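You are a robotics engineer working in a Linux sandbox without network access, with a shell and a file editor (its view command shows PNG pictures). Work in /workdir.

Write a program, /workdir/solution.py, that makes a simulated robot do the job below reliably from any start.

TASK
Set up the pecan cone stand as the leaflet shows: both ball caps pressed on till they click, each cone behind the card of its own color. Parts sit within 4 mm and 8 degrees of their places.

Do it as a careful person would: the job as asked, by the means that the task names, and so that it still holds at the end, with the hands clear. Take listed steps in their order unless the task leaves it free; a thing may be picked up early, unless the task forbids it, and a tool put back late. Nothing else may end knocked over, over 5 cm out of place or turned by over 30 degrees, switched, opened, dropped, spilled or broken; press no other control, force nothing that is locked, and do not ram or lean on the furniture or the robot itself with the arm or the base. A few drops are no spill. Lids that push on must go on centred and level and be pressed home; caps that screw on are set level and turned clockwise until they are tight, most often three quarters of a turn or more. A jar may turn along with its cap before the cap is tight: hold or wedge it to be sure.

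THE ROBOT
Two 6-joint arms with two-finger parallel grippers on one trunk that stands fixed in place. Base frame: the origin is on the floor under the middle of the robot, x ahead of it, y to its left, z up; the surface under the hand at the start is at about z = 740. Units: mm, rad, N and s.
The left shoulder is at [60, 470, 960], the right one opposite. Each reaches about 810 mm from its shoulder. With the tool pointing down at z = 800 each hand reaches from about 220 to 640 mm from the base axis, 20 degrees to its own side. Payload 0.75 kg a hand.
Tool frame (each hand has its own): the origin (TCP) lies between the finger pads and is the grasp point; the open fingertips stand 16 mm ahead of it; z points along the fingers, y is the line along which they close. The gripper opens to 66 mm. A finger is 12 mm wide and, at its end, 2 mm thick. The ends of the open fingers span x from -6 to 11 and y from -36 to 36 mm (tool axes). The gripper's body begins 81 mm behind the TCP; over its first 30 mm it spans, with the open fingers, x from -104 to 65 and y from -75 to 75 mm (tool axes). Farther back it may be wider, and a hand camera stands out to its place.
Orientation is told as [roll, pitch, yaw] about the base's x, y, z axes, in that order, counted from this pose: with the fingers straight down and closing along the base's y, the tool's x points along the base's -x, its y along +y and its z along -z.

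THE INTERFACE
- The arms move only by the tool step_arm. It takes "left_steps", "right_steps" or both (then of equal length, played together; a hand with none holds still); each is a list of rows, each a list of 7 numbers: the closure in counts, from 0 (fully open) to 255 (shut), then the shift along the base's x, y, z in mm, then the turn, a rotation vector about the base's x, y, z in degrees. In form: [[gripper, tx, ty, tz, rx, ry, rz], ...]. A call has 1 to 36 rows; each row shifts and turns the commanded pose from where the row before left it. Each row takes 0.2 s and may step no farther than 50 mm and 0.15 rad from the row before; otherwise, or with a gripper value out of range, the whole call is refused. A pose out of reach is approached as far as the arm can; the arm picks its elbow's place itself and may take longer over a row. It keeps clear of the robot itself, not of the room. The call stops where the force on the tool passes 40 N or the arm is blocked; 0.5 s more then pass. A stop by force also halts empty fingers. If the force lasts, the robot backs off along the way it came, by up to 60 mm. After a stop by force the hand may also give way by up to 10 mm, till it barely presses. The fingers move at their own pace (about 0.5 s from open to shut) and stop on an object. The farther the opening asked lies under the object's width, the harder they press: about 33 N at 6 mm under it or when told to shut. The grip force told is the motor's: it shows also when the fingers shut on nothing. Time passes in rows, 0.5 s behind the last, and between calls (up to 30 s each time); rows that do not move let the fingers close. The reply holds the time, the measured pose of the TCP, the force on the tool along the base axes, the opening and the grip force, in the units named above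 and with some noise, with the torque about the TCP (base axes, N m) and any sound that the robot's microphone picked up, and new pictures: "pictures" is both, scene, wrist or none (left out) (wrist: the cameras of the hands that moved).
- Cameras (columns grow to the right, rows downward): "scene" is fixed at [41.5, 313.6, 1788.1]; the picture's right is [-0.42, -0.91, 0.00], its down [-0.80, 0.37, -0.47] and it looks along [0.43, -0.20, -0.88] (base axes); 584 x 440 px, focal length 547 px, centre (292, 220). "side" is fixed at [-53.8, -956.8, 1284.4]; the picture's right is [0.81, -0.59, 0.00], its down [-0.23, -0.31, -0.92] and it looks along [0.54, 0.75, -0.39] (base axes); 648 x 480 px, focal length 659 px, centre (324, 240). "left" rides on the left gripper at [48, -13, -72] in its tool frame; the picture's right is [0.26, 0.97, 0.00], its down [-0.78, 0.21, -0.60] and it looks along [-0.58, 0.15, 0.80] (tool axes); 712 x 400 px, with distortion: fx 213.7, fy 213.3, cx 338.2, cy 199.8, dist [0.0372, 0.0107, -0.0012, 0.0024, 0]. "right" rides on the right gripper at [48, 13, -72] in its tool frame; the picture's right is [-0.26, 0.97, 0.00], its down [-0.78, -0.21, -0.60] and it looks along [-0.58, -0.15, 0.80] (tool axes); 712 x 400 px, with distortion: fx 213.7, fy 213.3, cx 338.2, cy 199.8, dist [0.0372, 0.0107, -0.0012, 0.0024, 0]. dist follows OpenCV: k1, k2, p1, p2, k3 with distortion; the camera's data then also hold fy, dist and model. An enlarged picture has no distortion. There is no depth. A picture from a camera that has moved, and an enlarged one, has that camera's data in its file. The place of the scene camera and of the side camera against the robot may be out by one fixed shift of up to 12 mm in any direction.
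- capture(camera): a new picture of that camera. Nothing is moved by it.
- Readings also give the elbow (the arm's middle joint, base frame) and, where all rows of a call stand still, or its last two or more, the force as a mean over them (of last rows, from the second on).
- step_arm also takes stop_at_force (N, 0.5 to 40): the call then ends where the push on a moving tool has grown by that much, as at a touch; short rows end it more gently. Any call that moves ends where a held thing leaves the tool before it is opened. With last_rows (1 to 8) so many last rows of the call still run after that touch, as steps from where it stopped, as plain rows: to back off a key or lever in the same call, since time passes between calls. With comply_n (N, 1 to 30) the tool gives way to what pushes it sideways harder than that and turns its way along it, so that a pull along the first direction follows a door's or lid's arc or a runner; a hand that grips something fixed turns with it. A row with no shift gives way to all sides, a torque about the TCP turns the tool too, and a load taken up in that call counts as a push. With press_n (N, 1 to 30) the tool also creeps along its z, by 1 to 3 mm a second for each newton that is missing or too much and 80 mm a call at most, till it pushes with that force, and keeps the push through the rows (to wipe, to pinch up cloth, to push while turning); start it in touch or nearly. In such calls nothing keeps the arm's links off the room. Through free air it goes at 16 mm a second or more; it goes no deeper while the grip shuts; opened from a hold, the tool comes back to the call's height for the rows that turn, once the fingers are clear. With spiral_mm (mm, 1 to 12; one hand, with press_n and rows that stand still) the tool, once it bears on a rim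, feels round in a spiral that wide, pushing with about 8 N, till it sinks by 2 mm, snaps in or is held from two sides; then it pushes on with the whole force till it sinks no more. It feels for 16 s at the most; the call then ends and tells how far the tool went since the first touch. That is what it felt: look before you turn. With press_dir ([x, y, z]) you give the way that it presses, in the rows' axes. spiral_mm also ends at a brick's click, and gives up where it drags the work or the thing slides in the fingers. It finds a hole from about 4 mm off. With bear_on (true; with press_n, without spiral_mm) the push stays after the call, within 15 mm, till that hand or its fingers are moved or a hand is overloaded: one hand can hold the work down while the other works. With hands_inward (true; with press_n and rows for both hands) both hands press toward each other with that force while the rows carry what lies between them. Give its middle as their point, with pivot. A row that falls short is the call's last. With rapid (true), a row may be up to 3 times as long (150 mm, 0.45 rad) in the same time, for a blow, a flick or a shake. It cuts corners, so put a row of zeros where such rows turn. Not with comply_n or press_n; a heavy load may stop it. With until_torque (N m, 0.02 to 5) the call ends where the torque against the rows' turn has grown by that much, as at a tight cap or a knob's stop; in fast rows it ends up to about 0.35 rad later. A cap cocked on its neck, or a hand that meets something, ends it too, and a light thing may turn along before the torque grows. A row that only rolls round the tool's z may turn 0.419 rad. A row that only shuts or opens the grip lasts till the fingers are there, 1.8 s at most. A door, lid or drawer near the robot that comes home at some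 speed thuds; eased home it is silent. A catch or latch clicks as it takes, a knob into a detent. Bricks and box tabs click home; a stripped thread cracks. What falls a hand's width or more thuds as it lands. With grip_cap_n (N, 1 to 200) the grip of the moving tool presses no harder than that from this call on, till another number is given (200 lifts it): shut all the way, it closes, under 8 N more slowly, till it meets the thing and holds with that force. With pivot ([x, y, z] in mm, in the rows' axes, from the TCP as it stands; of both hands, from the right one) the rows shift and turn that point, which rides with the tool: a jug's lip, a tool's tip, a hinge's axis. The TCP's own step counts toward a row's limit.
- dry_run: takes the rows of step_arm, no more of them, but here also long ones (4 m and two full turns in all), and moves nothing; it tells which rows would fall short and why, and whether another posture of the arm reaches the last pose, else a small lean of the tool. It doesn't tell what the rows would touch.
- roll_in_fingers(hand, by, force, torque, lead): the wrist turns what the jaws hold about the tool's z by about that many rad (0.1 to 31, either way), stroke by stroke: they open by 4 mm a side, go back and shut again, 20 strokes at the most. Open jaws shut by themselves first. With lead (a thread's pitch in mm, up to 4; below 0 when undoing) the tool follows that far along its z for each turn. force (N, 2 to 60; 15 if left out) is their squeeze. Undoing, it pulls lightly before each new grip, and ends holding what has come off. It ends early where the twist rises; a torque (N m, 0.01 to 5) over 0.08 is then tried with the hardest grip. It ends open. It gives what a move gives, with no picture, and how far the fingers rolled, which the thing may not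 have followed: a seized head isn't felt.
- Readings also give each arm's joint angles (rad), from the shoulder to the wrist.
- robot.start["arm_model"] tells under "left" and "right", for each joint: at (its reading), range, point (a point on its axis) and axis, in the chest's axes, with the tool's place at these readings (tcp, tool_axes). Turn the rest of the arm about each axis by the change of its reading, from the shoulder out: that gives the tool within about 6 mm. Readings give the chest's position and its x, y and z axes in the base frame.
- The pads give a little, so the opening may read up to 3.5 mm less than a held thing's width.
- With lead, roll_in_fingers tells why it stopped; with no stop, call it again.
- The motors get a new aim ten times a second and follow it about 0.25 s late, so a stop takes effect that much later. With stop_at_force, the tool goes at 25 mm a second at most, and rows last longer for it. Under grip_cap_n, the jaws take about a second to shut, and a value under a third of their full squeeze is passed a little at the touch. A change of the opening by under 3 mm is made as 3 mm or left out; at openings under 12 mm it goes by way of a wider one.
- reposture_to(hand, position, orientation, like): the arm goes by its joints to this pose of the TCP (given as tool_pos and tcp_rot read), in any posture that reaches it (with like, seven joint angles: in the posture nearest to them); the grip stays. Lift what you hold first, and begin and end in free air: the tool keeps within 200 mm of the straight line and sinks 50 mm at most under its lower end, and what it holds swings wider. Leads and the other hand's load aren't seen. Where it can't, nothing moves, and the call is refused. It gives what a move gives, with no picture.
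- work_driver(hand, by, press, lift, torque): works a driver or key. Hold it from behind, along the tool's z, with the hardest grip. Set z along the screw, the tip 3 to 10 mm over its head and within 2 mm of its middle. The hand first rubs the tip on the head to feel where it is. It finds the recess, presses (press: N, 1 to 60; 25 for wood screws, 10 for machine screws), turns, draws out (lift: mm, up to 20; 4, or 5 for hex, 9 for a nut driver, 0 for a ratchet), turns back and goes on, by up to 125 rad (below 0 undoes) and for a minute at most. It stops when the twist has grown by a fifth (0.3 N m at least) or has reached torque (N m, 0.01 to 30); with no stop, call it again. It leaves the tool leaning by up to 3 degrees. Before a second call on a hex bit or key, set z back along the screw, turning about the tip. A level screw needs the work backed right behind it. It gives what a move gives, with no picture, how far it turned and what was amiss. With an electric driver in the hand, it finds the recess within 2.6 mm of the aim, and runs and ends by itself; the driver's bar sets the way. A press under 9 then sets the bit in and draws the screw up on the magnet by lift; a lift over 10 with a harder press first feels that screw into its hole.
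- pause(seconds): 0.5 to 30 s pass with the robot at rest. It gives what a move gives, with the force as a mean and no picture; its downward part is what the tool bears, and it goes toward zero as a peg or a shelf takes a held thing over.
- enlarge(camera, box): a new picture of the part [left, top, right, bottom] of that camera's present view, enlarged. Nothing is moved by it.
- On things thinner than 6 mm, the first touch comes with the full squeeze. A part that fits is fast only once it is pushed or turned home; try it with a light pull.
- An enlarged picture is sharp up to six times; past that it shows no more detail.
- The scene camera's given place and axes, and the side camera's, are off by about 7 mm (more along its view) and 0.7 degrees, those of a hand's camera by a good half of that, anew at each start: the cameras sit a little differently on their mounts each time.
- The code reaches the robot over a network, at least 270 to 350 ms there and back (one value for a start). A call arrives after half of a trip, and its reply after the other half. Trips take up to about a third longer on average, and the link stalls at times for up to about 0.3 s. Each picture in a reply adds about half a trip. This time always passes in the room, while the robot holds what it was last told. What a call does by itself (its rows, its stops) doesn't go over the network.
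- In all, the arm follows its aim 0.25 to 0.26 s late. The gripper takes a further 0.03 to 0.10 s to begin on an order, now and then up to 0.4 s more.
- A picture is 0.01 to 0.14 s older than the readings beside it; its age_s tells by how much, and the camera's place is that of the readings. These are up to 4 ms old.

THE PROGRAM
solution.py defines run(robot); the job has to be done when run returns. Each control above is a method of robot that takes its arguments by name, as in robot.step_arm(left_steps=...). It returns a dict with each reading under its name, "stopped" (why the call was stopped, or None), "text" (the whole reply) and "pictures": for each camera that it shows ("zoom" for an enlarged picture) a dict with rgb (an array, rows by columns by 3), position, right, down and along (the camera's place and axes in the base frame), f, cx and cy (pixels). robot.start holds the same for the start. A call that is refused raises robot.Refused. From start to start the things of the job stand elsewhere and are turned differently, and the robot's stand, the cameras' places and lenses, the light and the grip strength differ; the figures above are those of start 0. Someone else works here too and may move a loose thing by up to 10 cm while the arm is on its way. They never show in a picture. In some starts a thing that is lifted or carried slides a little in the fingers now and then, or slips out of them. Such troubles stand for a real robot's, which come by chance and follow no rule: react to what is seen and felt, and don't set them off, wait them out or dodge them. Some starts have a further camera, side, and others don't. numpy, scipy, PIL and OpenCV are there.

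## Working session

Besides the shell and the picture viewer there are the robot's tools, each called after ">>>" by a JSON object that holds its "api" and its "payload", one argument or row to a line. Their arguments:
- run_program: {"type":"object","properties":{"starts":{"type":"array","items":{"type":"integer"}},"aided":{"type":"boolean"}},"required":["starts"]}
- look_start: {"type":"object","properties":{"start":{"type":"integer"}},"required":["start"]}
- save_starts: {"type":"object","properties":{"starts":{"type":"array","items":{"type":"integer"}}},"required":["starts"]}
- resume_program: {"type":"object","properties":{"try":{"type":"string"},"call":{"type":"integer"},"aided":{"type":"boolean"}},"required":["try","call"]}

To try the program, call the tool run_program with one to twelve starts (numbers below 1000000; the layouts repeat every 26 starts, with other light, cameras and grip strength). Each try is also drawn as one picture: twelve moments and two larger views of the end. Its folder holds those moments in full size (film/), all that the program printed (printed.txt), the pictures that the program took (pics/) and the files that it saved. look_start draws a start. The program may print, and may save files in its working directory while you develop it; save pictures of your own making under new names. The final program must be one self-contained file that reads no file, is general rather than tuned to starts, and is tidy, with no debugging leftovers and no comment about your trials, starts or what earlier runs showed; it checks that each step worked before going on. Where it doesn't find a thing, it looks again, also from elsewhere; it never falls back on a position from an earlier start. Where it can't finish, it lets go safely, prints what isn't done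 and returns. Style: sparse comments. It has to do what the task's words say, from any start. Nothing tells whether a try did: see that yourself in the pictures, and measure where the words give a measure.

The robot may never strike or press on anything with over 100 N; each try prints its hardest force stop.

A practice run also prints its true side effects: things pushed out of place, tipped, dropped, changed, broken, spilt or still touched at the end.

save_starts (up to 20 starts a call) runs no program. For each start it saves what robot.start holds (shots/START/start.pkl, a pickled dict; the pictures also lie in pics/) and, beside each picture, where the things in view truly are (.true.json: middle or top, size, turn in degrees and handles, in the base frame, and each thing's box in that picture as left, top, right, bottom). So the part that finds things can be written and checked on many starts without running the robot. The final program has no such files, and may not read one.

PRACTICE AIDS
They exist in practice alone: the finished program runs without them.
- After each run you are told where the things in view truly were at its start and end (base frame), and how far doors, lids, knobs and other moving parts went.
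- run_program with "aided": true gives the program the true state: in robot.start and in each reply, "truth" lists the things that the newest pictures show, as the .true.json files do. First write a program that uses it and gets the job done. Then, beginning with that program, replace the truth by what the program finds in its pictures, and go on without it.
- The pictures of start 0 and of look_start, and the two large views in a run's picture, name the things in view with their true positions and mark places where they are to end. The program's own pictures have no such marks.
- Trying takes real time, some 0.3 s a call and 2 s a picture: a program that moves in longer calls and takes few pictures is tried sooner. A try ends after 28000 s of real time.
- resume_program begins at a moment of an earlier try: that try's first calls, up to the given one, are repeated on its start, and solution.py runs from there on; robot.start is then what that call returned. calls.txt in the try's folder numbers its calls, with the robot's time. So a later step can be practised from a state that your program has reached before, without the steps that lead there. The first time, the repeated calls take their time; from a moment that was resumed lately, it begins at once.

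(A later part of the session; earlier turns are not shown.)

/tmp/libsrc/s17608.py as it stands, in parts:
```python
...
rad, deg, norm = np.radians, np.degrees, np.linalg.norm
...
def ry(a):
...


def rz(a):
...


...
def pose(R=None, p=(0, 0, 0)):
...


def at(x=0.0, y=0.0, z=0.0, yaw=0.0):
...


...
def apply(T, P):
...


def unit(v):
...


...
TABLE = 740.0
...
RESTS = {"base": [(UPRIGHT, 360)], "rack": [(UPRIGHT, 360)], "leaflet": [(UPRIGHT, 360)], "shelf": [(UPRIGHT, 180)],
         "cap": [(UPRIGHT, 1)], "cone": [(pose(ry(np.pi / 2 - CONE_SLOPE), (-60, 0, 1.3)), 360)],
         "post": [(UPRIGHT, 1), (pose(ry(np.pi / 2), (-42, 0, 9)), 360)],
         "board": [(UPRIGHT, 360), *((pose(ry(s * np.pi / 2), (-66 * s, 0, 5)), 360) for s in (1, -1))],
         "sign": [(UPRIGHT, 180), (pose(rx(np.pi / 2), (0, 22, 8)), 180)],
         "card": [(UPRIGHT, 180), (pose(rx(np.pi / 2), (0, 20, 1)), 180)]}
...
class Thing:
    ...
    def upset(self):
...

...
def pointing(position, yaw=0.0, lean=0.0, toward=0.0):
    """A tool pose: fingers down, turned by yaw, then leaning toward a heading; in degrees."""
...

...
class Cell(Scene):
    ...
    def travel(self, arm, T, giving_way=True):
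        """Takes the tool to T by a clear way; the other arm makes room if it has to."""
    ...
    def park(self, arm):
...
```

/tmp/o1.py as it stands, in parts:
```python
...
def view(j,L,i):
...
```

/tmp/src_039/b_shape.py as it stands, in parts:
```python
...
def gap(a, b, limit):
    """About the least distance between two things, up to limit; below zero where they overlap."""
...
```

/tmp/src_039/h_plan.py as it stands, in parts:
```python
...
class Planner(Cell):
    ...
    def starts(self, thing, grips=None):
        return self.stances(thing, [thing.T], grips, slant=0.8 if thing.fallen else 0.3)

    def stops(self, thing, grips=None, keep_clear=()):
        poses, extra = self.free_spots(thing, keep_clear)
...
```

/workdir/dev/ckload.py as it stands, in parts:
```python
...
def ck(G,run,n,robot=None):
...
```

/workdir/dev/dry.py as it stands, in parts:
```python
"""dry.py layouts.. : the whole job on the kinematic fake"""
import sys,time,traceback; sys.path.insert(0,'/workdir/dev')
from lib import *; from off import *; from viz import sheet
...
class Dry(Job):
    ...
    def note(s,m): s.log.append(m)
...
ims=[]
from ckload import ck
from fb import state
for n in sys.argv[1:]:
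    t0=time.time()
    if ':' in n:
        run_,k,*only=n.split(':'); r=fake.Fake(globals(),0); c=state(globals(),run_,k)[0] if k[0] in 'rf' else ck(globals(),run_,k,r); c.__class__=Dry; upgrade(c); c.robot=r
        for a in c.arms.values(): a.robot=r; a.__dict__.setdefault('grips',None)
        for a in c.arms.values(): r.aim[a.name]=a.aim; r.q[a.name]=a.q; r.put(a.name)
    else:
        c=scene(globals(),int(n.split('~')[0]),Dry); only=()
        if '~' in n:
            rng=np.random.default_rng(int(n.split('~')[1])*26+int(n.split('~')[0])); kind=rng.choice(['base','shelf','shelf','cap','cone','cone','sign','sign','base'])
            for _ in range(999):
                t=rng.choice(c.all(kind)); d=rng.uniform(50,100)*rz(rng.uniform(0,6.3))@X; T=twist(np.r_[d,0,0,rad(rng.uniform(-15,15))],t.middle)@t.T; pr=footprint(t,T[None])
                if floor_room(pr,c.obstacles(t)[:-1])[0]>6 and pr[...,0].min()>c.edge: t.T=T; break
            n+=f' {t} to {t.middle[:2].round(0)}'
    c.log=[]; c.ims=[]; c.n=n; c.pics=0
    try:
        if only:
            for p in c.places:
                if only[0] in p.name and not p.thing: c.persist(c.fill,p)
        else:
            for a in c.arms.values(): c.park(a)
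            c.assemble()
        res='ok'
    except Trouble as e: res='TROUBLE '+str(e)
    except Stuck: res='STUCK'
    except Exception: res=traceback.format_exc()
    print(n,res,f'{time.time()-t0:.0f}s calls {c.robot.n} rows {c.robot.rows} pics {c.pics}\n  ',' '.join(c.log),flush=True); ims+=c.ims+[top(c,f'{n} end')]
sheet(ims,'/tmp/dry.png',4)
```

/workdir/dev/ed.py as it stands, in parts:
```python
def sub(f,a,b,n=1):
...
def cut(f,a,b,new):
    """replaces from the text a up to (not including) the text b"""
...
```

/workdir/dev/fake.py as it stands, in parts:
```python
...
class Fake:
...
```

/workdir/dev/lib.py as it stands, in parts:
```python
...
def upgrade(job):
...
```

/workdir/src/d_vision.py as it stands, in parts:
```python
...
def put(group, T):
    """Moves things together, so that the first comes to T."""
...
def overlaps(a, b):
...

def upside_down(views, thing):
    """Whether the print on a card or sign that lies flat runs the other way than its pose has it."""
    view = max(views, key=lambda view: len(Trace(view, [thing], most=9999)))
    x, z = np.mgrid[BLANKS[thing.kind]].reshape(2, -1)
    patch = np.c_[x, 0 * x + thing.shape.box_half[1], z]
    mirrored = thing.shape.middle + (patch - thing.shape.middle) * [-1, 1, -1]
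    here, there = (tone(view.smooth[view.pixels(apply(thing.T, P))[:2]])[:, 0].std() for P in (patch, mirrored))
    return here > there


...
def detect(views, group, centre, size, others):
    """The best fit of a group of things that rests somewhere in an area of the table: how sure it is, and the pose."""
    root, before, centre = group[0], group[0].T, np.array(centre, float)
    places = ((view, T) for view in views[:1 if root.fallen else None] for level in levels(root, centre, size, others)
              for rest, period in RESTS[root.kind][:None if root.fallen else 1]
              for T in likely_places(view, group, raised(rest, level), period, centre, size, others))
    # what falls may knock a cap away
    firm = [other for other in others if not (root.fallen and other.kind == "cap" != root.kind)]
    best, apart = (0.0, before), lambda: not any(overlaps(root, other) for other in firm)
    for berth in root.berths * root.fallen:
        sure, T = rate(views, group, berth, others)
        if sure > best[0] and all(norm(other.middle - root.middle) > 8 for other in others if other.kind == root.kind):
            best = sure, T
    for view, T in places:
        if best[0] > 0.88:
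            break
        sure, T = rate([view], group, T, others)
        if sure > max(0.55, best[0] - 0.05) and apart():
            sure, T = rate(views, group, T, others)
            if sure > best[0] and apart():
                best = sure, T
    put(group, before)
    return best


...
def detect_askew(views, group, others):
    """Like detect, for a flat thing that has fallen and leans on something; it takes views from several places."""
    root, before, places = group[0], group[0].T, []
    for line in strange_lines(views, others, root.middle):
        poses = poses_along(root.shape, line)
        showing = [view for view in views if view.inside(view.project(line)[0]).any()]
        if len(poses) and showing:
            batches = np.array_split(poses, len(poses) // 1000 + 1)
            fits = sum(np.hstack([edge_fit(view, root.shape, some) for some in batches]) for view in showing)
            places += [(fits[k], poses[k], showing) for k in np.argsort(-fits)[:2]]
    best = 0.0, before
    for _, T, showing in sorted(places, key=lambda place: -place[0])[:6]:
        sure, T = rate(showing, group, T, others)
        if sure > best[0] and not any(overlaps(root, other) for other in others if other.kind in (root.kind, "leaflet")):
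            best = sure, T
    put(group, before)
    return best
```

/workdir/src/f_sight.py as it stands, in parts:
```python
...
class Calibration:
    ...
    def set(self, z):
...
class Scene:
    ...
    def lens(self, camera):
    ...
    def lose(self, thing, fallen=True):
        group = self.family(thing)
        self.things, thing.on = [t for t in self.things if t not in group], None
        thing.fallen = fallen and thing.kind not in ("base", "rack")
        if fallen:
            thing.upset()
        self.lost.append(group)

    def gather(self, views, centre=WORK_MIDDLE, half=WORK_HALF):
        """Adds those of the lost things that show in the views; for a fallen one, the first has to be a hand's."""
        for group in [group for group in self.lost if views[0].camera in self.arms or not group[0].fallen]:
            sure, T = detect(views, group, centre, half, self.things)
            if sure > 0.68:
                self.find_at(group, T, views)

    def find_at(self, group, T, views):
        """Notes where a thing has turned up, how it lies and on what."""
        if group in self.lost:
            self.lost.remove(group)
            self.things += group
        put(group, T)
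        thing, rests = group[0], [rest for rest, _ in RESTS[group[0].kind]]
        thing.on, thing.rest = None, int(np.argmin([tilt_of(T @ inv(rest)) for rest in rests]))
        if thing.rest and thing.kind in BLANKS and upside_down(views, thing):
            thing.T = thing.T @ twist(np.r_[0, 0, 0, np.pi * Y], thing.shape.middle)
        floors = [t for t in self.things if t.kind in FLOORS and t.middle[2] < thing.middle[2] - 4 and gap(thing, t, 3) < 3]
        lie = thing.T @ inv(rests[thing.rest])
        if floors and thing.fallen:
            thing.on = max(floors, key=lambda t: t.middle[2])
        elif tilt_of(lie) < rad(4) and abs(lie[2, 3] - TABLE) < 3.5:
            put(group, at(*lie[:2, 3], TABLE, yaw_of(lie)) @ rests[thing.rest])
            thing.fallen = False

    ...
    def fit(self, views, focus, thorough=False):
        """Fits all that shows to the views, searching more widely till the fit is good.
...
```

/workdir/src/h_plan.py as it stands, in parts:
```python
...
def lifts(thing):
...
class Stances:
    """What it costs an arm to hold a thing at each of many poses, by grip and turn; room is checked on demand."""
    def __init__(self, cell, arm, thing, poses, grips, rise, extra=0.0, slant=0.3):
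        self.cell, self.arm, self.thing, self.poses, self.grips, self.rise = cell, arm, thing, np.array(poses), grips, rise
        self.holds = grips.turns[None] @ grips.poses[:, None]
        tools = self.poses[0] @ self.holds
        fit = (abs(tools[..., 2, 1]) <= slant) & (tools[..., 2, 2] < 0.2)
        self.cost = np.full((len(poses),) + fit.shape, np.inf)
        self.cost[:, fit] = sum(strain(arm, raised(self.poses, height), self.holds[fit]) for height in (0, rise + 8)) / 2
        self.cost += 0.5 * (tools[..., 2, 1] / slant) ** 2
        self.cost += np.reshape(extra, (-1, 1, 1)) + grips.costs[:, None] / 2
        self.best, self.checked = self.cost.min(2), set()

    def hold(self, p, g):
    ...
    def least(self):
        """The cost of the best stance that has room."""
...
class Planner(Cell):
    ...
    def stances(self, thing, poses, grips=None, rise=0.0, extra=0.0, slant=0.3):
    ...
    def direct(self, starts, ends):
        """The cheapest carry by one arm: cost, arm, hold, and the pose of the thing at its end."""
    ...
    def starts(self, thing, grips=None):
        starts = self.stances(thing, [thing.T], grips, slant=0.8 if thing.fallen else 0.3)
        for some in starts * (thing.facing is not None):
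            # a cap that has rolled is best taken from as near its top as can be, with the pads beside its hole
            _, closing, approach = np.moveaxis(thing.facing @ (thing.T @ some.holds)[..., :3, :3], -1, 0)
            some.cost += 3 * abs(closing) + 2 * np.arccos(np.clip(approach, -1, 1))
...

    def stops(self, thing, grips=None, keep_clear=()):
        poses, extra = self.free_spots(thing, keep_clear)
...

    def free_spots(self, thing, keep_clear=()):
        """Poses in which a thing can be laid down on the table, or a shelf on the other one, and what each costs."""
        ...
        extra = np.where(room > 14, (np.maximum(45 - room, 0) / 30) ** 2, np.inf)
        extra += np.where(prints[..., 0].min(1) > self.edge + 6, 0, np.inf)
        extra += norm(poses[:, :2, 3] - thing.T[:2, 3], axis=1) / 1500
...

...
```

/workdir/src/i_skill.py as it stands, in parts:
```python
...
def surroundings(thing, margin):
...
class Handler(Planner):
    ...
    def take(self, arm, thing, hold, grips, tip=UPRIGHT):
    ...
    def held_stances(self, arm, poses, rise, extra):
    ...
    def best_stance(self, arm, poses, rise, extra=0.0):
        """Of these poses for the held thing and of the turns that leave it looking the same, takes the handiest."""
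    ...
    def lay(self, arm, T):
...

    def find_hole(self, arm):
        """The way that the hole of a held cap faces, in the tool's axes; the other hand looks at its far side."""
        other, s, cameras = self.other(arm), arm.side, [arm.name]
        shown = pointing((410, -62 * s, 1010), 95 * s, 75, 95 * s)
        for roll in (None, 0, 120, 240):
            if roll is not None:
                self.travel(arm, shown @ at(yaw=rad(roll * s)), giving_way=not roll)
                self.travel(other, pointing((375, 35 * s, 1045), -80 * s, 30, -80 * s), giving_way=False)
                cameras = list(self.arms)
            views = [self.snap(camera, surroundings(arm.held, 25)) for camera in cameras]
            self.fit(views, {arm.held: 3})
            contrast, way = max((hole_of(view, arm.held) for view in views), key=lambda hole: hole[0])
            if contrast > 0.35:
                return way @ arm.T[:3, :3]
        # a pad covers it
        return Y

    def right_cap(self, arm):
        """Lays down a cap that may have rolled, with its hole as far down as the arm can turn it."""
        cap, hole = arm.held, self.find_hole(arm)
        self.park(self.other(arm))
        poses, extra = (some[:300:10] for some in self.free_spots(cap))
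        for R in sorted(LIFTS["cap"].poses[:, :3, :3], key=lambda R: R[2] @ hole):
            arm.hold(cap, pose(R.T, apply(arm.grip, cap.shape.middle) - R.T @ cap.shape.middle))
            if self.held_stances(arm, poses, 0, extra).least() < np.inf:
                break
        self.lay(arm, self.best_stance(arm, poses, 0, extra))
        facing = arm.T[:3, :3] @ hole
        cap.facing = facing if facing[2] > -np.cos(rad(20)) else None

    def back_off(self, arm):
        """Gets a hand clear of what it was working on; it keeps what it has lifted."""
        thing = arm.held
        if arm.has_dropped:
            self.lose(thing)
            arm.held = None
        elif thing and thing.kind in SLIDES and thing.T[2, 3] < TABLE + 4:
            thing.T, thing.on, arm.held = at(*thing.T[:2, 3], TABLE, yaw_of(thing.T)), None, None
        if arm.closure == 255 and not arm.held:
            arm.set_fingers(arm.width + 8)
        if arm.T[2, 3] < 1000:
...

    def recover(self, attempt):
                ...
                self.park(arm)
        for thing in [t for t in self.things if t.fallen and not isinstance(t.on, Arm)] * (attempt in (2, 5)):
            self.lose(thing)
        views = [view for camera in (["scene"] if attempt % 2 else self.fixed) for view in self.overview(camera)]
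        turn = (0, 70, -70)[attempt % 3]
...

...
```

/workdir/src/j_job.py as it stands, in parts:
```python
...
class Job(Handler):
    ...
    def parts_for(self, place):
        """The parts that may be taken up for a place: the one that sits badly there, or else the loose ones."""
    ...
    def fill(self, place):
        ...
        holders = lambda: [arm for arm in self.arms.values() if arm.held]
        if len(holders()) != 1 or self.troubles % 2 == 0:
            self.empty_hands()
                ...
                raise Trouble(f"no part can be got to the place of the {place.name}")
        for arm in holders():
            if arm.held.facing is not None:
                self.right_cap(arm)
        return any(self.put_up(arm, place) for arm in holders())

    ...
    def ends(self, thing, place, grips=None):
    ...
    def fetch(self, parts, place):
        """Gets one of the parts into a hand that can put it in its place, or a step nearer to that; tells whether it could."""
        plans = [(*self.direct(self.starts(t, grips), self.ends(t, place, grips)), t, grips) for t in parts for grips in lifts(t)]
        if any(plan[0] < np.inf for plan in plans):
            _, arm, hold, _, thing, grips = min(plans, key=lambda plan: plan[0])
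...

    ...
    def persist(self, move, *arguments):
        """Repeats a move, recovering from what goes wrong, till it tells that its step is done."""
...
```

```bash
cd /workdir; cat > /tmp/e10.py <<'E'
import sys; sys.path.insert(0,'/workdir/dev')
from ed import *
sub('i_skill.py','''        for thing in [t for t in self.things if t.fallen and not isinstance(t.on, Arm)] * (attempt in (2, 5)):
            self.lose(thing)
''','''        while attempt in (2, 5) and any(t.fallen for t in self.things):
            self.lose(next(t for t in self.things if t.fallen))
''')
s=open('/workdir/dev/dry.py').read()
s=s[:s.index('ims=[]\nfrom ckload')]+'''
from ckload import ck
class V:
    def __init__(s,eye): s.eye=eye
def hole_of(view,cap):
    arm=cap.on; h=arm.T[:3,:3]@c.hole
    return float(h@unit(view.eye-cap.middle)>.5),h
class Cap(Dry):
    def snap(s,camera,P): s.pics+=1; return V(s.lens(camera).eye)
    def shut_on(s,arm,thing,hold,grips):
        super().shut_on(arm,thing,hold,grips); s.hole=s.hole@arm.T[:3,:3]
    def let_go(s,arm):
        s.hole=arm.T[:3,:3]@s.hole; s.note(f'tilt{deg(np.arccos(-s.hole[2])):.0f}')
        if s.hole[2]<-.87: s.hole=-Z
        super().let_go(arm)
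    def find_hole(s,arm):
        n=s.pics; r=super().find_hole(arm); s.note(f'pics{s.pics-n}'+'?'*(r is Y)); return r
for k,n in enumerate(sys.argv[1:]):
    t0=time.time(); run_,k_,tilt,az,*pos=n.split(':'); r=fake.Fake(globals(),0); c=ck(globals(),run_,k_,r); c.__class__=Cap; upgrade(c); c.robot=r
    for a in c.arms.values(): a.robot=r; r.aim[a.name]=a.aim; r.q[a.name]=a.q; r.put(a.name)
    c.log=[]; c.ims=[]; c.n=n; c.pics=0; c.hole=rz(rad(float(az)))@ry(rad(float(tilt)))@-Z
    place=next(p for p in c.places if p.kind=='cap' and not p.thing); cap=c.parts_for(place)[0]; cap.upset()
    if pos: cap.T=at(float(pos[0]),float(pos[1]),TABLE)
    try: c.persist(c.fill,place); res='ok'
    except Trouble as e: res='TROUBLE '+str(e)
    except Exception: res=traceback.format_exc()[-600:]
    print(n,res,f'{time.time()-t0:.0f}s calls {c.robot.n}\\n  ',' '.join(c.log),flush=True)
'''
open('/workdir/dev/capdry.py','w').write(s)
E
python3 /tmp/e10.py; export OMP_NUM_THREADS=1; R=039_start154:370; timeout 550 python3 dev/capdry.py $R:180:0 $R:160:90 $R:0:0 $R:53:0 $R:90:0 $R:90:90 $R:103:200 $R:140:300:450:180 $R:170:30:600:-30; cat /tmp/rep166.txt
```

```text
039_start154:370:180:0 contrast, way = max((hole_of(view, arm.held) for view in views), key=lambda hole: hole[0])
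                    ~~~^^^^^^^^^^^^^^^^^^^^^^^^^^^^^^^^^^^^^^^^^^^^^^^^^^^^^^^^^^^^^^^^^^^^^^^
  File "/tmp/libsrc/s17649.py", line 2206, in <genexpr>
    contrast, way = max((hole_of(view, arm.held) for view in views), key=lambda hole: hole[0])
                         ~~~~~~~^^^^^^^^^^^^^^^^
  File "/tmp/libsrc/s17649.py", line 880, in hole_of
    v, u, shown = view.pixels(cap.middle + rings @ frames.transpose(0, 2, 1))
                  ^^^^^^^^^^^
AttributeError: 'V' object has no attribute 'pixels'
 1s calls 11
   R:cap10
039_start154:370:160:90 contrast, way = max((hole_of(view, arm.held) for view in views), key=lambda hole: hole[0])
                    ~~~^^^^^^^^^^^^^^^^^^^^^^^^^^^^^^^^^^^^^^^^^^^^^^^^^^^^^^^^^^^^^^^^^^^^^^^
  File "/tmp/libsrc/s17649.py", line 2206, in <genexpr>
    contrast, way = max((hole_of(view, arm.held) for view in views), key=lambda hole: hole[0])
                         ~~~~~~~^^^^^^^^^^^^^^^^
  File "/tmp/libsrc/s17649.py", line 880, in hole_of
    v, u, shown = view.pixels(cap.middle + rings @ frames.transpose(0, 2, 1))
                  ^^^^^^^^^^^
AttributeError: 'V' object has no attribute 'pixels'
 1s calls 11
   R:cap10
039_start154:370:0:0 contrast, way = max((hole_of(view, arm.held) for view in views), key=lambda hole: hole[0])
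                    ~~~^^^^^^^^^^^^^^^^^^^^^^^^^^^^^^^^^^^^^^^^^^^^^^^^^^^^^^^^^^^^^^^^^^^^^^^
  File "/tmp/libsrc/s17649.py", line 2206, in <genexpr>
    contrast, way = max((hole_of(view, arm.held) for view in views), key=lambda hole: hole[0])
                         ~~~~~~~^^^^^^^^^^^^^^^^
  File "/tmp/libsrc/s17649.py", line 880, in hole_of
    v, u, shown = view.pixels(cap.middle + rings @ frames.transpose(0, 2, 1))
                  ^^^^^^^^^^^
AttributeError: 'V' object has no attribute 'pixels'
 1s calls 11
   R:cap10
039_start154:370:53:0 contrast, way = max((hole_of(view, arm.held) for view in views), key=lambda hole: hole[0])
                    ~~~^^^^^^^^^^^^^^^^^^^^^^^^^^^^^^^^^^^^^^^^^^^^^^^^^^^^^^^^^^^^^^^^^^^^^^^
  File "/tmp/libsrc/s17649.py", line 2206, in <genexpr>
    contrast, way = max((hole_of(view, arm.held) for view in views), key=lambda hole: hole[0])
                         ~~~~~~~^^^^^^^^^^^^^^^^
  File "/tmp/libsrc/s17649.py", line 880, in hole_of
    v, u, shown = view.pixels(cap.middle + rings @ frames.transpose(0, 2, 1))
                  ^^^^^^^^^^^
AttributeError: 'V' object has no attribute 'pixels'
 1s calls 11
   R:cap10
039_start154:370:90:0 contrast, way = max((hole_of(view, arm.held) for view in views), key=lambda hole: hole[0])
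                    ~~~^^^^^^^^^^^^^^^^^^^^^^^^^^^^^^^^^^^^^^^^^^^^^^^^^^^^^^^^^^^^^^^^^^^^^^^
  File "/tmp/libsrc/s17649.py", line 2206, in <genexpr>
    contrast, way = max((hole_of(view, arm.held) for view in views), key=lambda hole: hole[0])
                         ~~~~~~~^^^^^^^^^^^^^^^^
  File "/tmp/libsrc/s17649.py", line 880, in hole_of
    v, u, shown = view.pixels(cap.middle + rings @ frames.transpose(0, 2, 1))
                  ^^^^^^^^^^^
AttributeError: 'V' object has no attribute 'pixels'
 1s calls 11
   R:cap10
039_start154:370:90:90 contrast, way = max((hole_of(view, arm.held) for view in views), key=lambda hole: hole[0])
                    ~~~^^^^^^^^^^^^^^^^^^^^^^^^^^^^^^^^^^^^^^^^^^^^^^^^^^^^^^^^^^^^^^^^^^^^^^^
  File "/tmp/libsrc/s17649.py", line 2206, in <genexpr>
    contrast, way = max((hole_of(view, arm.held) for view in views), key=lambda hole: hole[0])
                         ~~~~~~~^^^^^^^^^^^^^^^^
  File "/tmp/libsrc/s17649.py", line 880, in hole_of
    v, u, shown = view.pixels(cap.middle + rings @ frames.transpose(0, 2, 1))
                  ^^^^^^^^^^^
AttributeError: 'V' object has no attribute 'pixels'
 1s calls 11
   R:cap10
039_start154:370:103:200 contrast, way = max((hole_of(view, arm.held) for view in views), key=lambda hole: hole[0])
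                    ~~~^^^^^^^^^^^^^^^^^^^^^^^^^^^^^^^^^^^^^^^^^^^^^^^^^^^^^^^^^^^^^^^^^^^^^^^
  File "/tmp/libsrc/s17649.py", line 2206, in <genexpr>
    contrast, way = max((hole_of(view, arm.held) for view in views), key=lambda hole: hole[0])
                         ~~~~~~~^^^^^^^^^^^^^^^^
  File "/tmp/libsrc/s17649.py", line 880, in hole_of
    v, u, shown = view.pixels(cap.middle + rings @ frames.transpose(0, 2, 1))
                  ^^^^^^^^^^^
AttributeError: 'V' object has no attribute 'pixels'
 1s calls 11
   R:cap10
039_start154:370:140:300:450:180 contrast, way = max((hole_of(view, arm.held) for view in views), key=lambda hole: hole[0])
                    ~~~^^^^^^^^^^^^^^^^^^^^^^^^^^^^^^^^^^^^^^^^^^^^^^^^^^^^^^^^^^^^^^^^^^^^^^^
  File "/tmp/libsrc/s17649.py", line 2206, in <genexpr>
    contrast, way = max((hole_of(view, arm.held) for view in views), key=lambda hole: hole[0])
                         ~~~~~~~^^^^^^^^^^^^^^^^
  File "/tmp/libsrc/s17649.py", line 880, in hole_of
    v, u, shown = view.pixels(cap.middle + rings @ frames.transpose(0, 2, 1))
                  ^^^^^^^^^^^
AttributeError: 'V' object has no attribute 'pixels'
 1s calls 11
   L:cap20
039_start154:370:170:30:600:-30 contrast, way = max((hole_of(view, arm.held) for view in views), key=lambda hole: hole[0])
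                    ~~~^^^^^^^^^^^^^^^^^^^^^^^^^^^^^^^^^^^^^^^^^^^^^^^^^^^^^^^^^^^^^^^^^^^^^^^
  File "/tmp/libsrc/s17649.py", line 2206, in <genexpr>
    contrast, way = max((hole_of(view, arm.held) for view in views), key=lambda hole: hole[0])
                         ~~~~~~~^^^^^^^^^^^^^^^^
  File "/tmp/libsrc/s17649.py", line 880, in hole_of
    v, u, shown = view.pixels(cap.middle + rings @ frames.transpose(0, 2, 1))
                  ^^^^^^^^^^^
AttributeError: 'V' object has no attribute 'pixels'
 1s calls 10
   R:cap40
```

```bash
cd /workdir; sed -i 's/^class Cap(Dry):/import lib; lib.hole_of=hole_of\nclass Cap(Dry):/; s/traceback.format_exc()\[-600:\]/traceback.format_exc()[-200:]/' dev/capdry.py; export OMP_NUM_THREADS=1; R=039_start154:370; timeout 550 python3 dev/capdry.py $R:180:0 $R:160:90 $R:0:0 $R:53:0 $R:90:0 $R:90:90 $R:103:200 $R:140:300:450:180 $R:170:30:600:-30 2>&1 | cut -c1-330; cat /tmp/rep166.txt
```

```text
039_start154:370:180:0 ok 14s calls 163
   R:cap10 pics1 lay(270,-110,0) tilt120 R:cap10 pics7? lay(270,-132,0) tilt110 R:cap40 pics7? lay(252,-154,0) tilt105 R:cap10 pics7? lay(252,-220,0) tilt115 R:cap40 pics1 lay(270,-110,0) tilt105 L:cap30 pics3 lay(450,154,0) tilt35 L:cap20 pics3 lay(450,154,0) tilt6 L:cap20 tilt0 >20
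039_start154:370:160:90 ok 11s calls 98
   R:cap10 pics1 lay(270,-110,0) tilt105 R:cap10 pics3 lay(252,-110,0) tilt55 L:cap30 pics3 lay(450,154,0) tilt24 L:cap20 pics3 lay(450,154,0) tilt0 L:cap20 tilt0 >20
039_start154:370:0:0 ok 4s calls 38
   R:cap10 pics3 lay(252,-110,0) tilt0 R:cap10 tilt0 >10
039_start154:370:53:0 ok 6s calls 60
   R:cap10 pics5 lay(234,-176,0) tilt34 R:cap30 pics3 lay(252,-110,0) tilt5 R:cap10 tilt0 >10
039_start154:370:90:0 ok 7s calls 81
   R:cap10 pics5 lay(234,-176,0) tilt52 R:cap40 pics5 lay(306,-88,0) tilt21 R:cap10 pics3 lay(252,-110,0) tilt0 R:cap10 tilt0 >10
039_start154:370:90:90 ok 6s calls 64
   R:cap10 pics7 lay(288,-132,0) tilt53 R:cap20 pics3 lay(252,-110,0) tilt4 R:cap10 tilt0 >10
039_start154:370:103:200 ok 21s calls 230
   R:cap10 pics7? lay(288,-132,0) tilt112 R:cap40 pics1 lay(270,-176,0) tilt112 R:cap10 pics7? lay(270,-132,0) tilt102 R:cap40 pics7? lay(252,-154,0) tilt97 R:cap10 pics7? lay(252,-220,0) tilt106 R:cap40 pics7? lay(252,-154,0) tilt115 R:cap10 pics7? lay(252,-220,0) tilt125 R:cap40 pics1 lay(270,-110,0) tilt117 L:cap30 pics3 lay(
039_start154:370:140:300:450:180 ok 17s calls 159
   L:cap20 pics1 lay(576,176,0) tilt122 L:cap20 pics1 lay(522,154,0) tilt92 L:cap20 pics7? lay(450,154,0) tilt112 L:cap20 pics7? lay(450,154,0) tilt111 L:cap20 pics5 lay(558,88,0) tilt41 L:cap30 pics5 lay(558,176,0) tilt22 L:cap20 pics5 lay(450,154,0) tilt0 L:cap20 tilt0 >20
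039_start154:370:170:30:600:-30 ok 12s calls 75
   R:cap40 pics1 lay(288,-154,0) tilt109 R:cap40 pics3 lay(270,-110,0) tilt29 R:cap10 pics3 lay(252,-110,0) tilt0 R:cap10 tilt0 >10
```

```bash
cd /workdir; cat > /tmp/e11.py <<'E'
import sys; sys.path.insert(0,'/workdir/dev')
from ed import *
cut('h_plan.py','        starts = self.stances(thing, [thing.T], grips, slant','    def stops(','''        return self.stances(thing, [thing.T], grips, slant=0.8 if thing.fallen else 0.3)

''')
sub('h_plan.py','''> self.edge + 6, 0, np.inf)''','''> self.edge + (45 if thing.kind == "cap" else 6), 0, np.inf)''')
cut('i_skill.py','    def find_hole(self, arm):','    def back_off(self, arm):','''    def find_hole(self, arm):
        """The way that the hole of a held cap faces, in the tool's axes; the other hand may look at its far side."""
        other, s, cameras = self.other(arm), arm.side, [arm.name]
        expected, shown = arm.held.facing @ arm.T[:3, :3], pointing((410, -62 * s, 1010), 90 * s, 60, 90 * s)
        for roll in [None] + [0, 90, 180, 240] * bool(expected[2] >= 0.7 * norm(expected)):
            if roll is not None:
                self.travel(arm, shown @ at(yaw=rad(roll * s)), giving_way=not roll)
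                self.travel(other, pointing((375, 35 * s, 1045), -80 * s, 30, -80 * s), giving_way=False)
                cameras = self.lenses
            views = [self.snap(camera, surroundings(arm.held, 25)) for camera in cameras]
            self.fit(views, {arm.held: 3})
            contrast, way = max((hole_of(view, arm.held) for view in views), key=lambda hole: hole[0])
            if contrast > 0.35:
                return way @ arm.T[:3, :3]
        # a hole that shows from no side lies under a pad
        return expected if roll is None else Y

    def right_cap(self, cap, _):
        """Takes up a cap that may have rolled, and lays it down with its hole as far down as the arm can turn it."""
        starts = self.starts(cap)
        for some in starts:
            _, closing, approach = np.moveaxis(cap.facing @ (cap.T @ some.holds)[..., :3, :3], -1, 0)
            some.add_cost(4 * abs(closing) + 3 * np.arccos(np.clip(approach, -1, 1)))
        best = min(starts, key=Stances.least)
        if best.least() == np.inf:
            return False
        arm = best.arm
        self.take(arm, cap, best.hold(0, best.best.argmin()), best.grips)
        hole = self.find_hole(arm)
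        self.park(self.other(arm))
        poses, extra = (some[::12][:40] for some in self.free_spots(cap))
        for R in sorted(best.grips.poses[:, :3, :3], key=lambda R: R[2] @ hole):
            arm.hold(cap, pose(R.T, apply(arm.grip, cap.shape.middle) - R.T @ cap.shape.middle))
            if self.held_stances(arm, poses, 0, extra).least() < np.inf:
                break
        self.lay(arm, self.best_stance(arm, poses, 0, extra))
        facing = arm.T[:3, :3] @ hole
        cap.facing = facing if facing[2] > -np.cos(rad(20)) else None
        return True

''')
sub('h_plan.py','''        self.cost += 0.5 * (tools[..., 2, 1] / slant) ** 2
        self.cost += np.reshape(extra, (-1, 1, 1)) + grips.costs[:, None] / 2
        self.best, self.checked = self.cost.min(2), set()
''','''        self.best, self.checked = None, set()
        self.add_cost(0.5 * (tools[..., 2, 1] / slant) ** 2 + np.reshape(extra, (-1, 1, 1)) + grips.costs[:, None] / 2)

    def add_cost(self, cost):
        self.cost += cost
        self.best = self.cost.min(2)
''')
sub('j_job.py','''        for arm in holders():
            if arm.held.facing is not None:
                self.right_cap(arm)
''','')
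sub('j_job.py','''        if len(holders()) != 1 or self.troubles % 2 == 0:''','''        if len(holders()) != 1 or self.troubles % 2 == 0 or holders()[0].held.facing is not None:''')
sub('j_job.py','''        plans = [(*self.direct(self.starts(t, grips), self.ends(t, place, grips)), t, grips) for t in parts for grips in lifts(t)]
''','''        rolled = [t for t in parts if t.facing is not None]
        if rolled == parts:
            return any(way(cap, place) for way in (self.right_cap, self.make_room) for cap in rolled)
        parts = [t for t in parts if t not in rolled]
        plans = [(*self.direct(self.starts(t, grips), self.ends(t, place, grips)), t, grips)
                 for t in parts for grips in lifts(t)]
''')
sub('f_sight.py','''        put(group, T)
        thing, rests = group[0], [rest for rest, _ in RESTS[group[0].kind]]
''','''        put(group, T)
        thing, rests = group[0], [rest for rest, _ in RESTS[group[0].kind]]
        if thing.facing is not None:
            contrast, way = hole_of(views[0], thing)
            thing.facing = way * (contrast > 0.35)
''')
sub('f_sight.py','''                self.find_at(group, T, views)
                thing.upset()
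''','''                thing.upset()
                self.find_at(group, T, views)
''')
sub('/workdir/dev/capdry.py',"cap.upset()\n","cap.upset(); cap.facing=c.hole*(c.hole[2]>.6)\n")
E
python3 /tmp/e11.py; export OMP_NUM_THREADS=1; R=039_start154:370; timeout 550 python3 dev/capdry.py $R:180:0 $R:160:90 $R:0:0 $R:53:0 $R:90:0 $R:90:90 $R:103:200 $R:120:20 $R:140:300:450:180 $R:170:30:600:-30 2>&1 | cut -c1-330; cat /tmp/rep166.txt
```

```text
039_start154:370:180:0 ok 6s calls 48
   R:cap50 pics1 lay(270,-286,0) tilt90 R:cap40 pics1 lay(270,-154,0) tilt15 R:cap10 tilt0 >10
039_start154:370:160:90 ok 5s calls 53
   R:cap50 pics1 lay(270,-286,0) tilt70 R:cap40 pics9 lay(288,-132,0) tilt14 R:cap10 tilt0 >10
039_start154:370:0:0 ok 3s calls 39
   R:cap10 pics5 lay(288,-286,0) tilt0 R:cap10 tilt0 >10
039_start154:370:53:0 ok 4s calls 64
   R:cap10 pics9 lay(270,-110,0) tilt34 L:cap30 pics5 lay(450,154,0) tilt5 L:cap20 tilt0 >20
039_start154:370:90:0 ok 4s calls 65
   R:cap10 pics9 lay(270,-110,0) tilt52 L:cap30 pics5 lay(450,154,0) tilt3 L:cap20 tilt0 >20
039_start154:370:90:90 ok 5s calls 62
   R:cap10 pics13 lay(306,-242,0) tilt53 R:cap20 pics5 lay(270,-110,0) tilt4 R:cap10 tilt0 >10
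039_start154:370:103:200 ok 6s calls 61
   R:cap10 pics5 lay(288,-286,0) tilt76 R:cap40 pics9 lay(288,-132,0) tilt10 R:cap10 tilt0 >10
039_start154:370:120:20 ok 5s calls 57
   R:cap10 pics1 lay(270,-88,0) tilt64 L:cap20 pics5 lay(450,154,0) tilt7 L:cap20 tilt0 >20
039_start154:370:140:300:450:180 ok 7s calls 67
   L:cap20 pics1 lay(522,154,0) tilt80 L:cap10 pics1 lay(522,154,0) tilt30 L:cap10 pics5 lay(450,154,0) tilt0 L:cap20 tilt0 >20
039_start154:370:170:30:600:-30 ok 7s calls 48
   R:cap40 pics1 lay(288,-198,0) tilt110 R:cap50 pics1 lay(288,-198,0) tilt20 R:cap10 tilt0 >10
the sign slipped out (test); looking again
the sign isn't to be seen where it should be; looking again
the sign isn't to be seen where it should be; looking again
the sign isn't to be seen where it should be; looking again
the sign isn't where it was; looking again
no part can be got to the place of the sign; looking again
no part can be got to the place of the sign; looking again
no part can be got to the place of the sign; looking again
no part can be got to the place of the sign; looking again
giving up: no part can be got to the place of the sign
not done: front shelf, left ball cap, right ball cap, blue back cone, green back cone, red back cone, sign, blue front cone, green front cone, red front cone, blue card, green card, red card
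039_start166 done 510 53
```

```bash
cd /workdir; sed -i 's/expected\[2\] >= 0.7 \* norm(expected)/expected[2] >= 0.3 * norm(expected)/' src/i_skill.py; n=$(grep -n "TEST DROP" runs/039_start166/dev.txt | cut -d: -f1); tail -n +$n runs/039_start166/dev.txt | head -14 | cut -c1-140; ls runs/039_start166/fits | tr '\n' ' ' | tail -c 300; python3 dev/show.py 039_start166 3 520 391 396 397
```

```text
[374] TEST DROP sign from [274.  62. 995.]
[375] set_fingers 29.2 -> 29.2
[376] set_fingers 0 -> 0.0
[376] TROUBLE the sign slipped out (test)
[376] recover ...
[377] set_fingers 8.0 -> 8.0
[389] set_fingers 66.0 -> 66.0
[392] look45 left0.65  lb[-0.3  0.7 -0.6]0.16 1.2s
[392] review []
[392] recover lost []
[392] CHECKPOINT recover wall 1631s
[392] holds False sign off [-204.3  -59.9  -85.5] tilt 3.5
[392] grasp left sign at [193.  63. 852.] lean 18
[393] set_fingers 34 -> 34.0
l f052.pkl f053.pkl r0066.pkl r0080.pkl r0100.pkl r0108.pkl r0128.pkl r0135.pkl r0160.pkl r0195.pkl r0234.pkl r0240.pkl r0273.pkl r0310.pkl r0347.pkl r0354.pkl r0392.pkl r0398.pkl r0407.pkl r0413.pkl r0425.pkl r0431.pkl r0440.pkl r0446.pkl r0458.pkl r0464.pkl r0469.pkl r0491.pkl r0501.pkl r0508.pkl 391 no picture
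```

View /tmp/m.png

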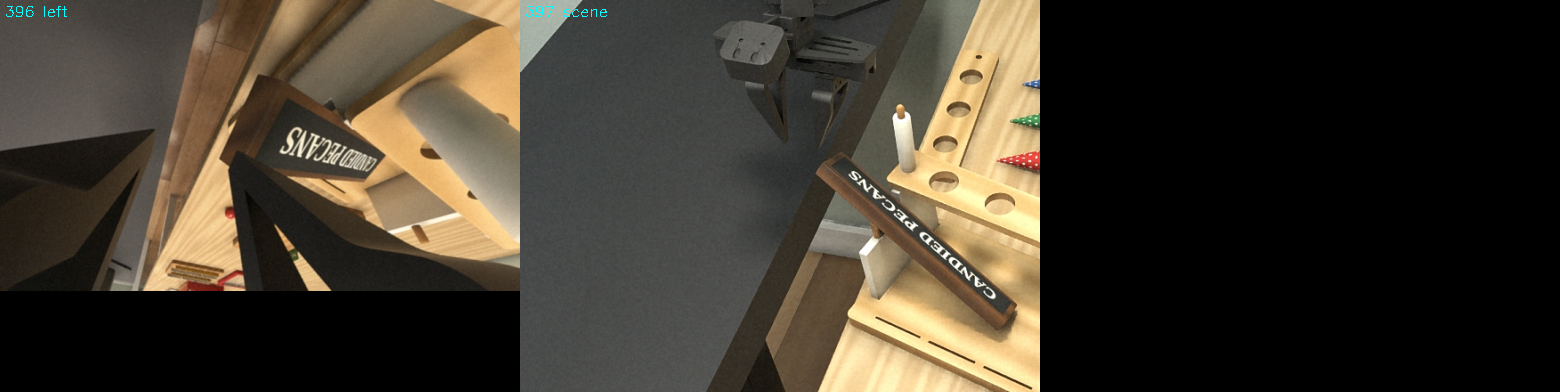

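```bash
cd /workdir; cat > /tmp/e12.py <<'E'
import sys; sys.path.insert(0,'/workdir/dev')
from ed import *
cut('d_vision.py','    # what falls may knock a cap away','    for berth in root.berths','''    # what falls may knock a cap away
    firm = [other for other in others if not (root.fallen and other.kind == "cap" != root.kind)]
    best, possible = (0.0, before), lambda: borne(root, others) and not any(overlaps(root, other) for other in firm)
''')
sub('d_vision.py','and apart():','and possible():',2)
sub('d_vision.py','''        if sure > best[0] and not any(overlaps(root, other) for other in others if other.kind in (root.kind, "leaflet")):
            best = sure, T
''','''        rivals = [other for other in others if other.kind in (root.kind, "leaflet")]
        if sure > best[0] and borne(root, others) and not any(overlaps(root, other) for other in rivals):
            best = sure, T
''')
sub('d_vision.py','''def upside_down(views, thing):''','''def borne(thing, others):
    """Whether a thing touches the table or anything else."""
    return apply(thing.T, thing.shape.wires)[:, 2].min() < TABLE + 7 or any(gap(thing, other, 6) < 6 for other in others)


def upside_down(views, thing):''')
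E
python3 /tmp/e12.py; sed -n 1,166p src/b_shape.py | grep -n "wires" ; grep -n "def gap" -A22 src/b_shape.py
```

```text
118:        self.wires = np.unique(np.vstack([hull_wires(c, pitch) for c in self.corners]).round(2), axis=0)
122:def hull_wires(corners, pitch):
162:        P = apply(inv(other.T) @ one.T, one.shape.wires)
157:def gap(a, b, limit):
158-    """About the least distance between two things, up to limit; below zero where they overlap."""
159-    if norm(a.middle - b.middle) > a.shape.radius + b.shape.radius + limit:
160-        return limit
161-    for one, other in ((a, b), (b, a)):
162-        P = apply(inv(other.T) @ one.T, one.shape.wires)
163-        P = P[(abs(P - other.shape.middle) < other.shape.box_half + max(limit, 0)).all(1)]
164-        if len(P):
165-            limit = min(limit, -depth_in(other.shape, P).max())
166-    return limit
```

```bash
cd /workdir && ls && wc -l src/* && cat dev/cfg.py && cat dev/mk.py && cat dev/t6.py
```

```text
dev
lay.py
mont.py
pics
runs
shots
solution.py
src
start0
   110 src/a_geom.py
   166 src/b_shape.py
   145 src/c_parts.py
   588 src/d_vision.py
   281 src/e_arm.py
   233 src/f_sight.py
   245 src/g_motion.py
   306 src/h_plan.py
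   263 src/i_skill.py
   452 src/j_job.py
  2789 total
DROPS={154:{'left ball cap':0},155:{'right ball cap':.3},157:{'left ball cap':.6},158:{'right ball cap':.9},
159:{'left sign post':0},160:{'right sign post':.3},161:{'left sign post':.6},162:{'right sign post':.9},
164:{'sign':0},166:{'sign':.3},168:{'sign':.6},171:{'sign':.9}}
ONLY={s:('board','front shelf','cap') for s in (154,155,157,158)}
ONLY.update({s:('board','back shelf','post') for s in (159,160,161,162)})
ONLY.update({s:('board','back shelf','post','sign') for s in (164,166,168,171)})
NO_SIDE=(159,164,168)
"""mk.py [test file] : builds solution.py from src (+ a development tail)"""
import glob,sys
src=''.join(open(f).read() for f in sorted(glob.glob('/workdir/src/[a-z]_*.py')))
if len(sys.argv)>1: src+='\n\nimport sys; sys.path.insert(0,"/workdir/dev")\n'+open(sys.argv[1]).read()
compile(src,'solution.py','exec'); open('/workdir/solution.py','w').write(src); print(len(src.splitlines()),'lines')
import hooks,drops,os,traceback,resource,re as _re
from hooks import say
_run=run
def run(robot):
    cfg={}; exec(open('/workdir/dev/cfg.py').read(),cfg)
    start=int(_re.search(r'start(\d+)',os.getcwd()).group(1))
    open('cfg.py','w').write(open('/workdir/dev/cfg.py').read())
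    if start in cfg.get('NO_SIDE',()): robot.start['pictures'].pop('side',None)
    robot=hooks.install(globals(),robot); hooks.trace(globals())
    for name in ('survey','bring_base','fill','inspect','recover'):
        def wrapped(self,*a,f=getattr(Job,name),name=name):
            r=f(self,*a); hooks.checkpoint(self,getattr(a[0],'name',name) if a else name); return r
        setattr(Job,name,wrapped)
    drops.install(globals(),cfg,start,say)
    try: _run(robot)
    except Exception: say(traceback.format_exc()); print('CRASH',traceback.format_exc()[-200:])
    say('END rss',resource.getrusage(resource.RUSAGE_SELF).ru_maxrss//1024)
```

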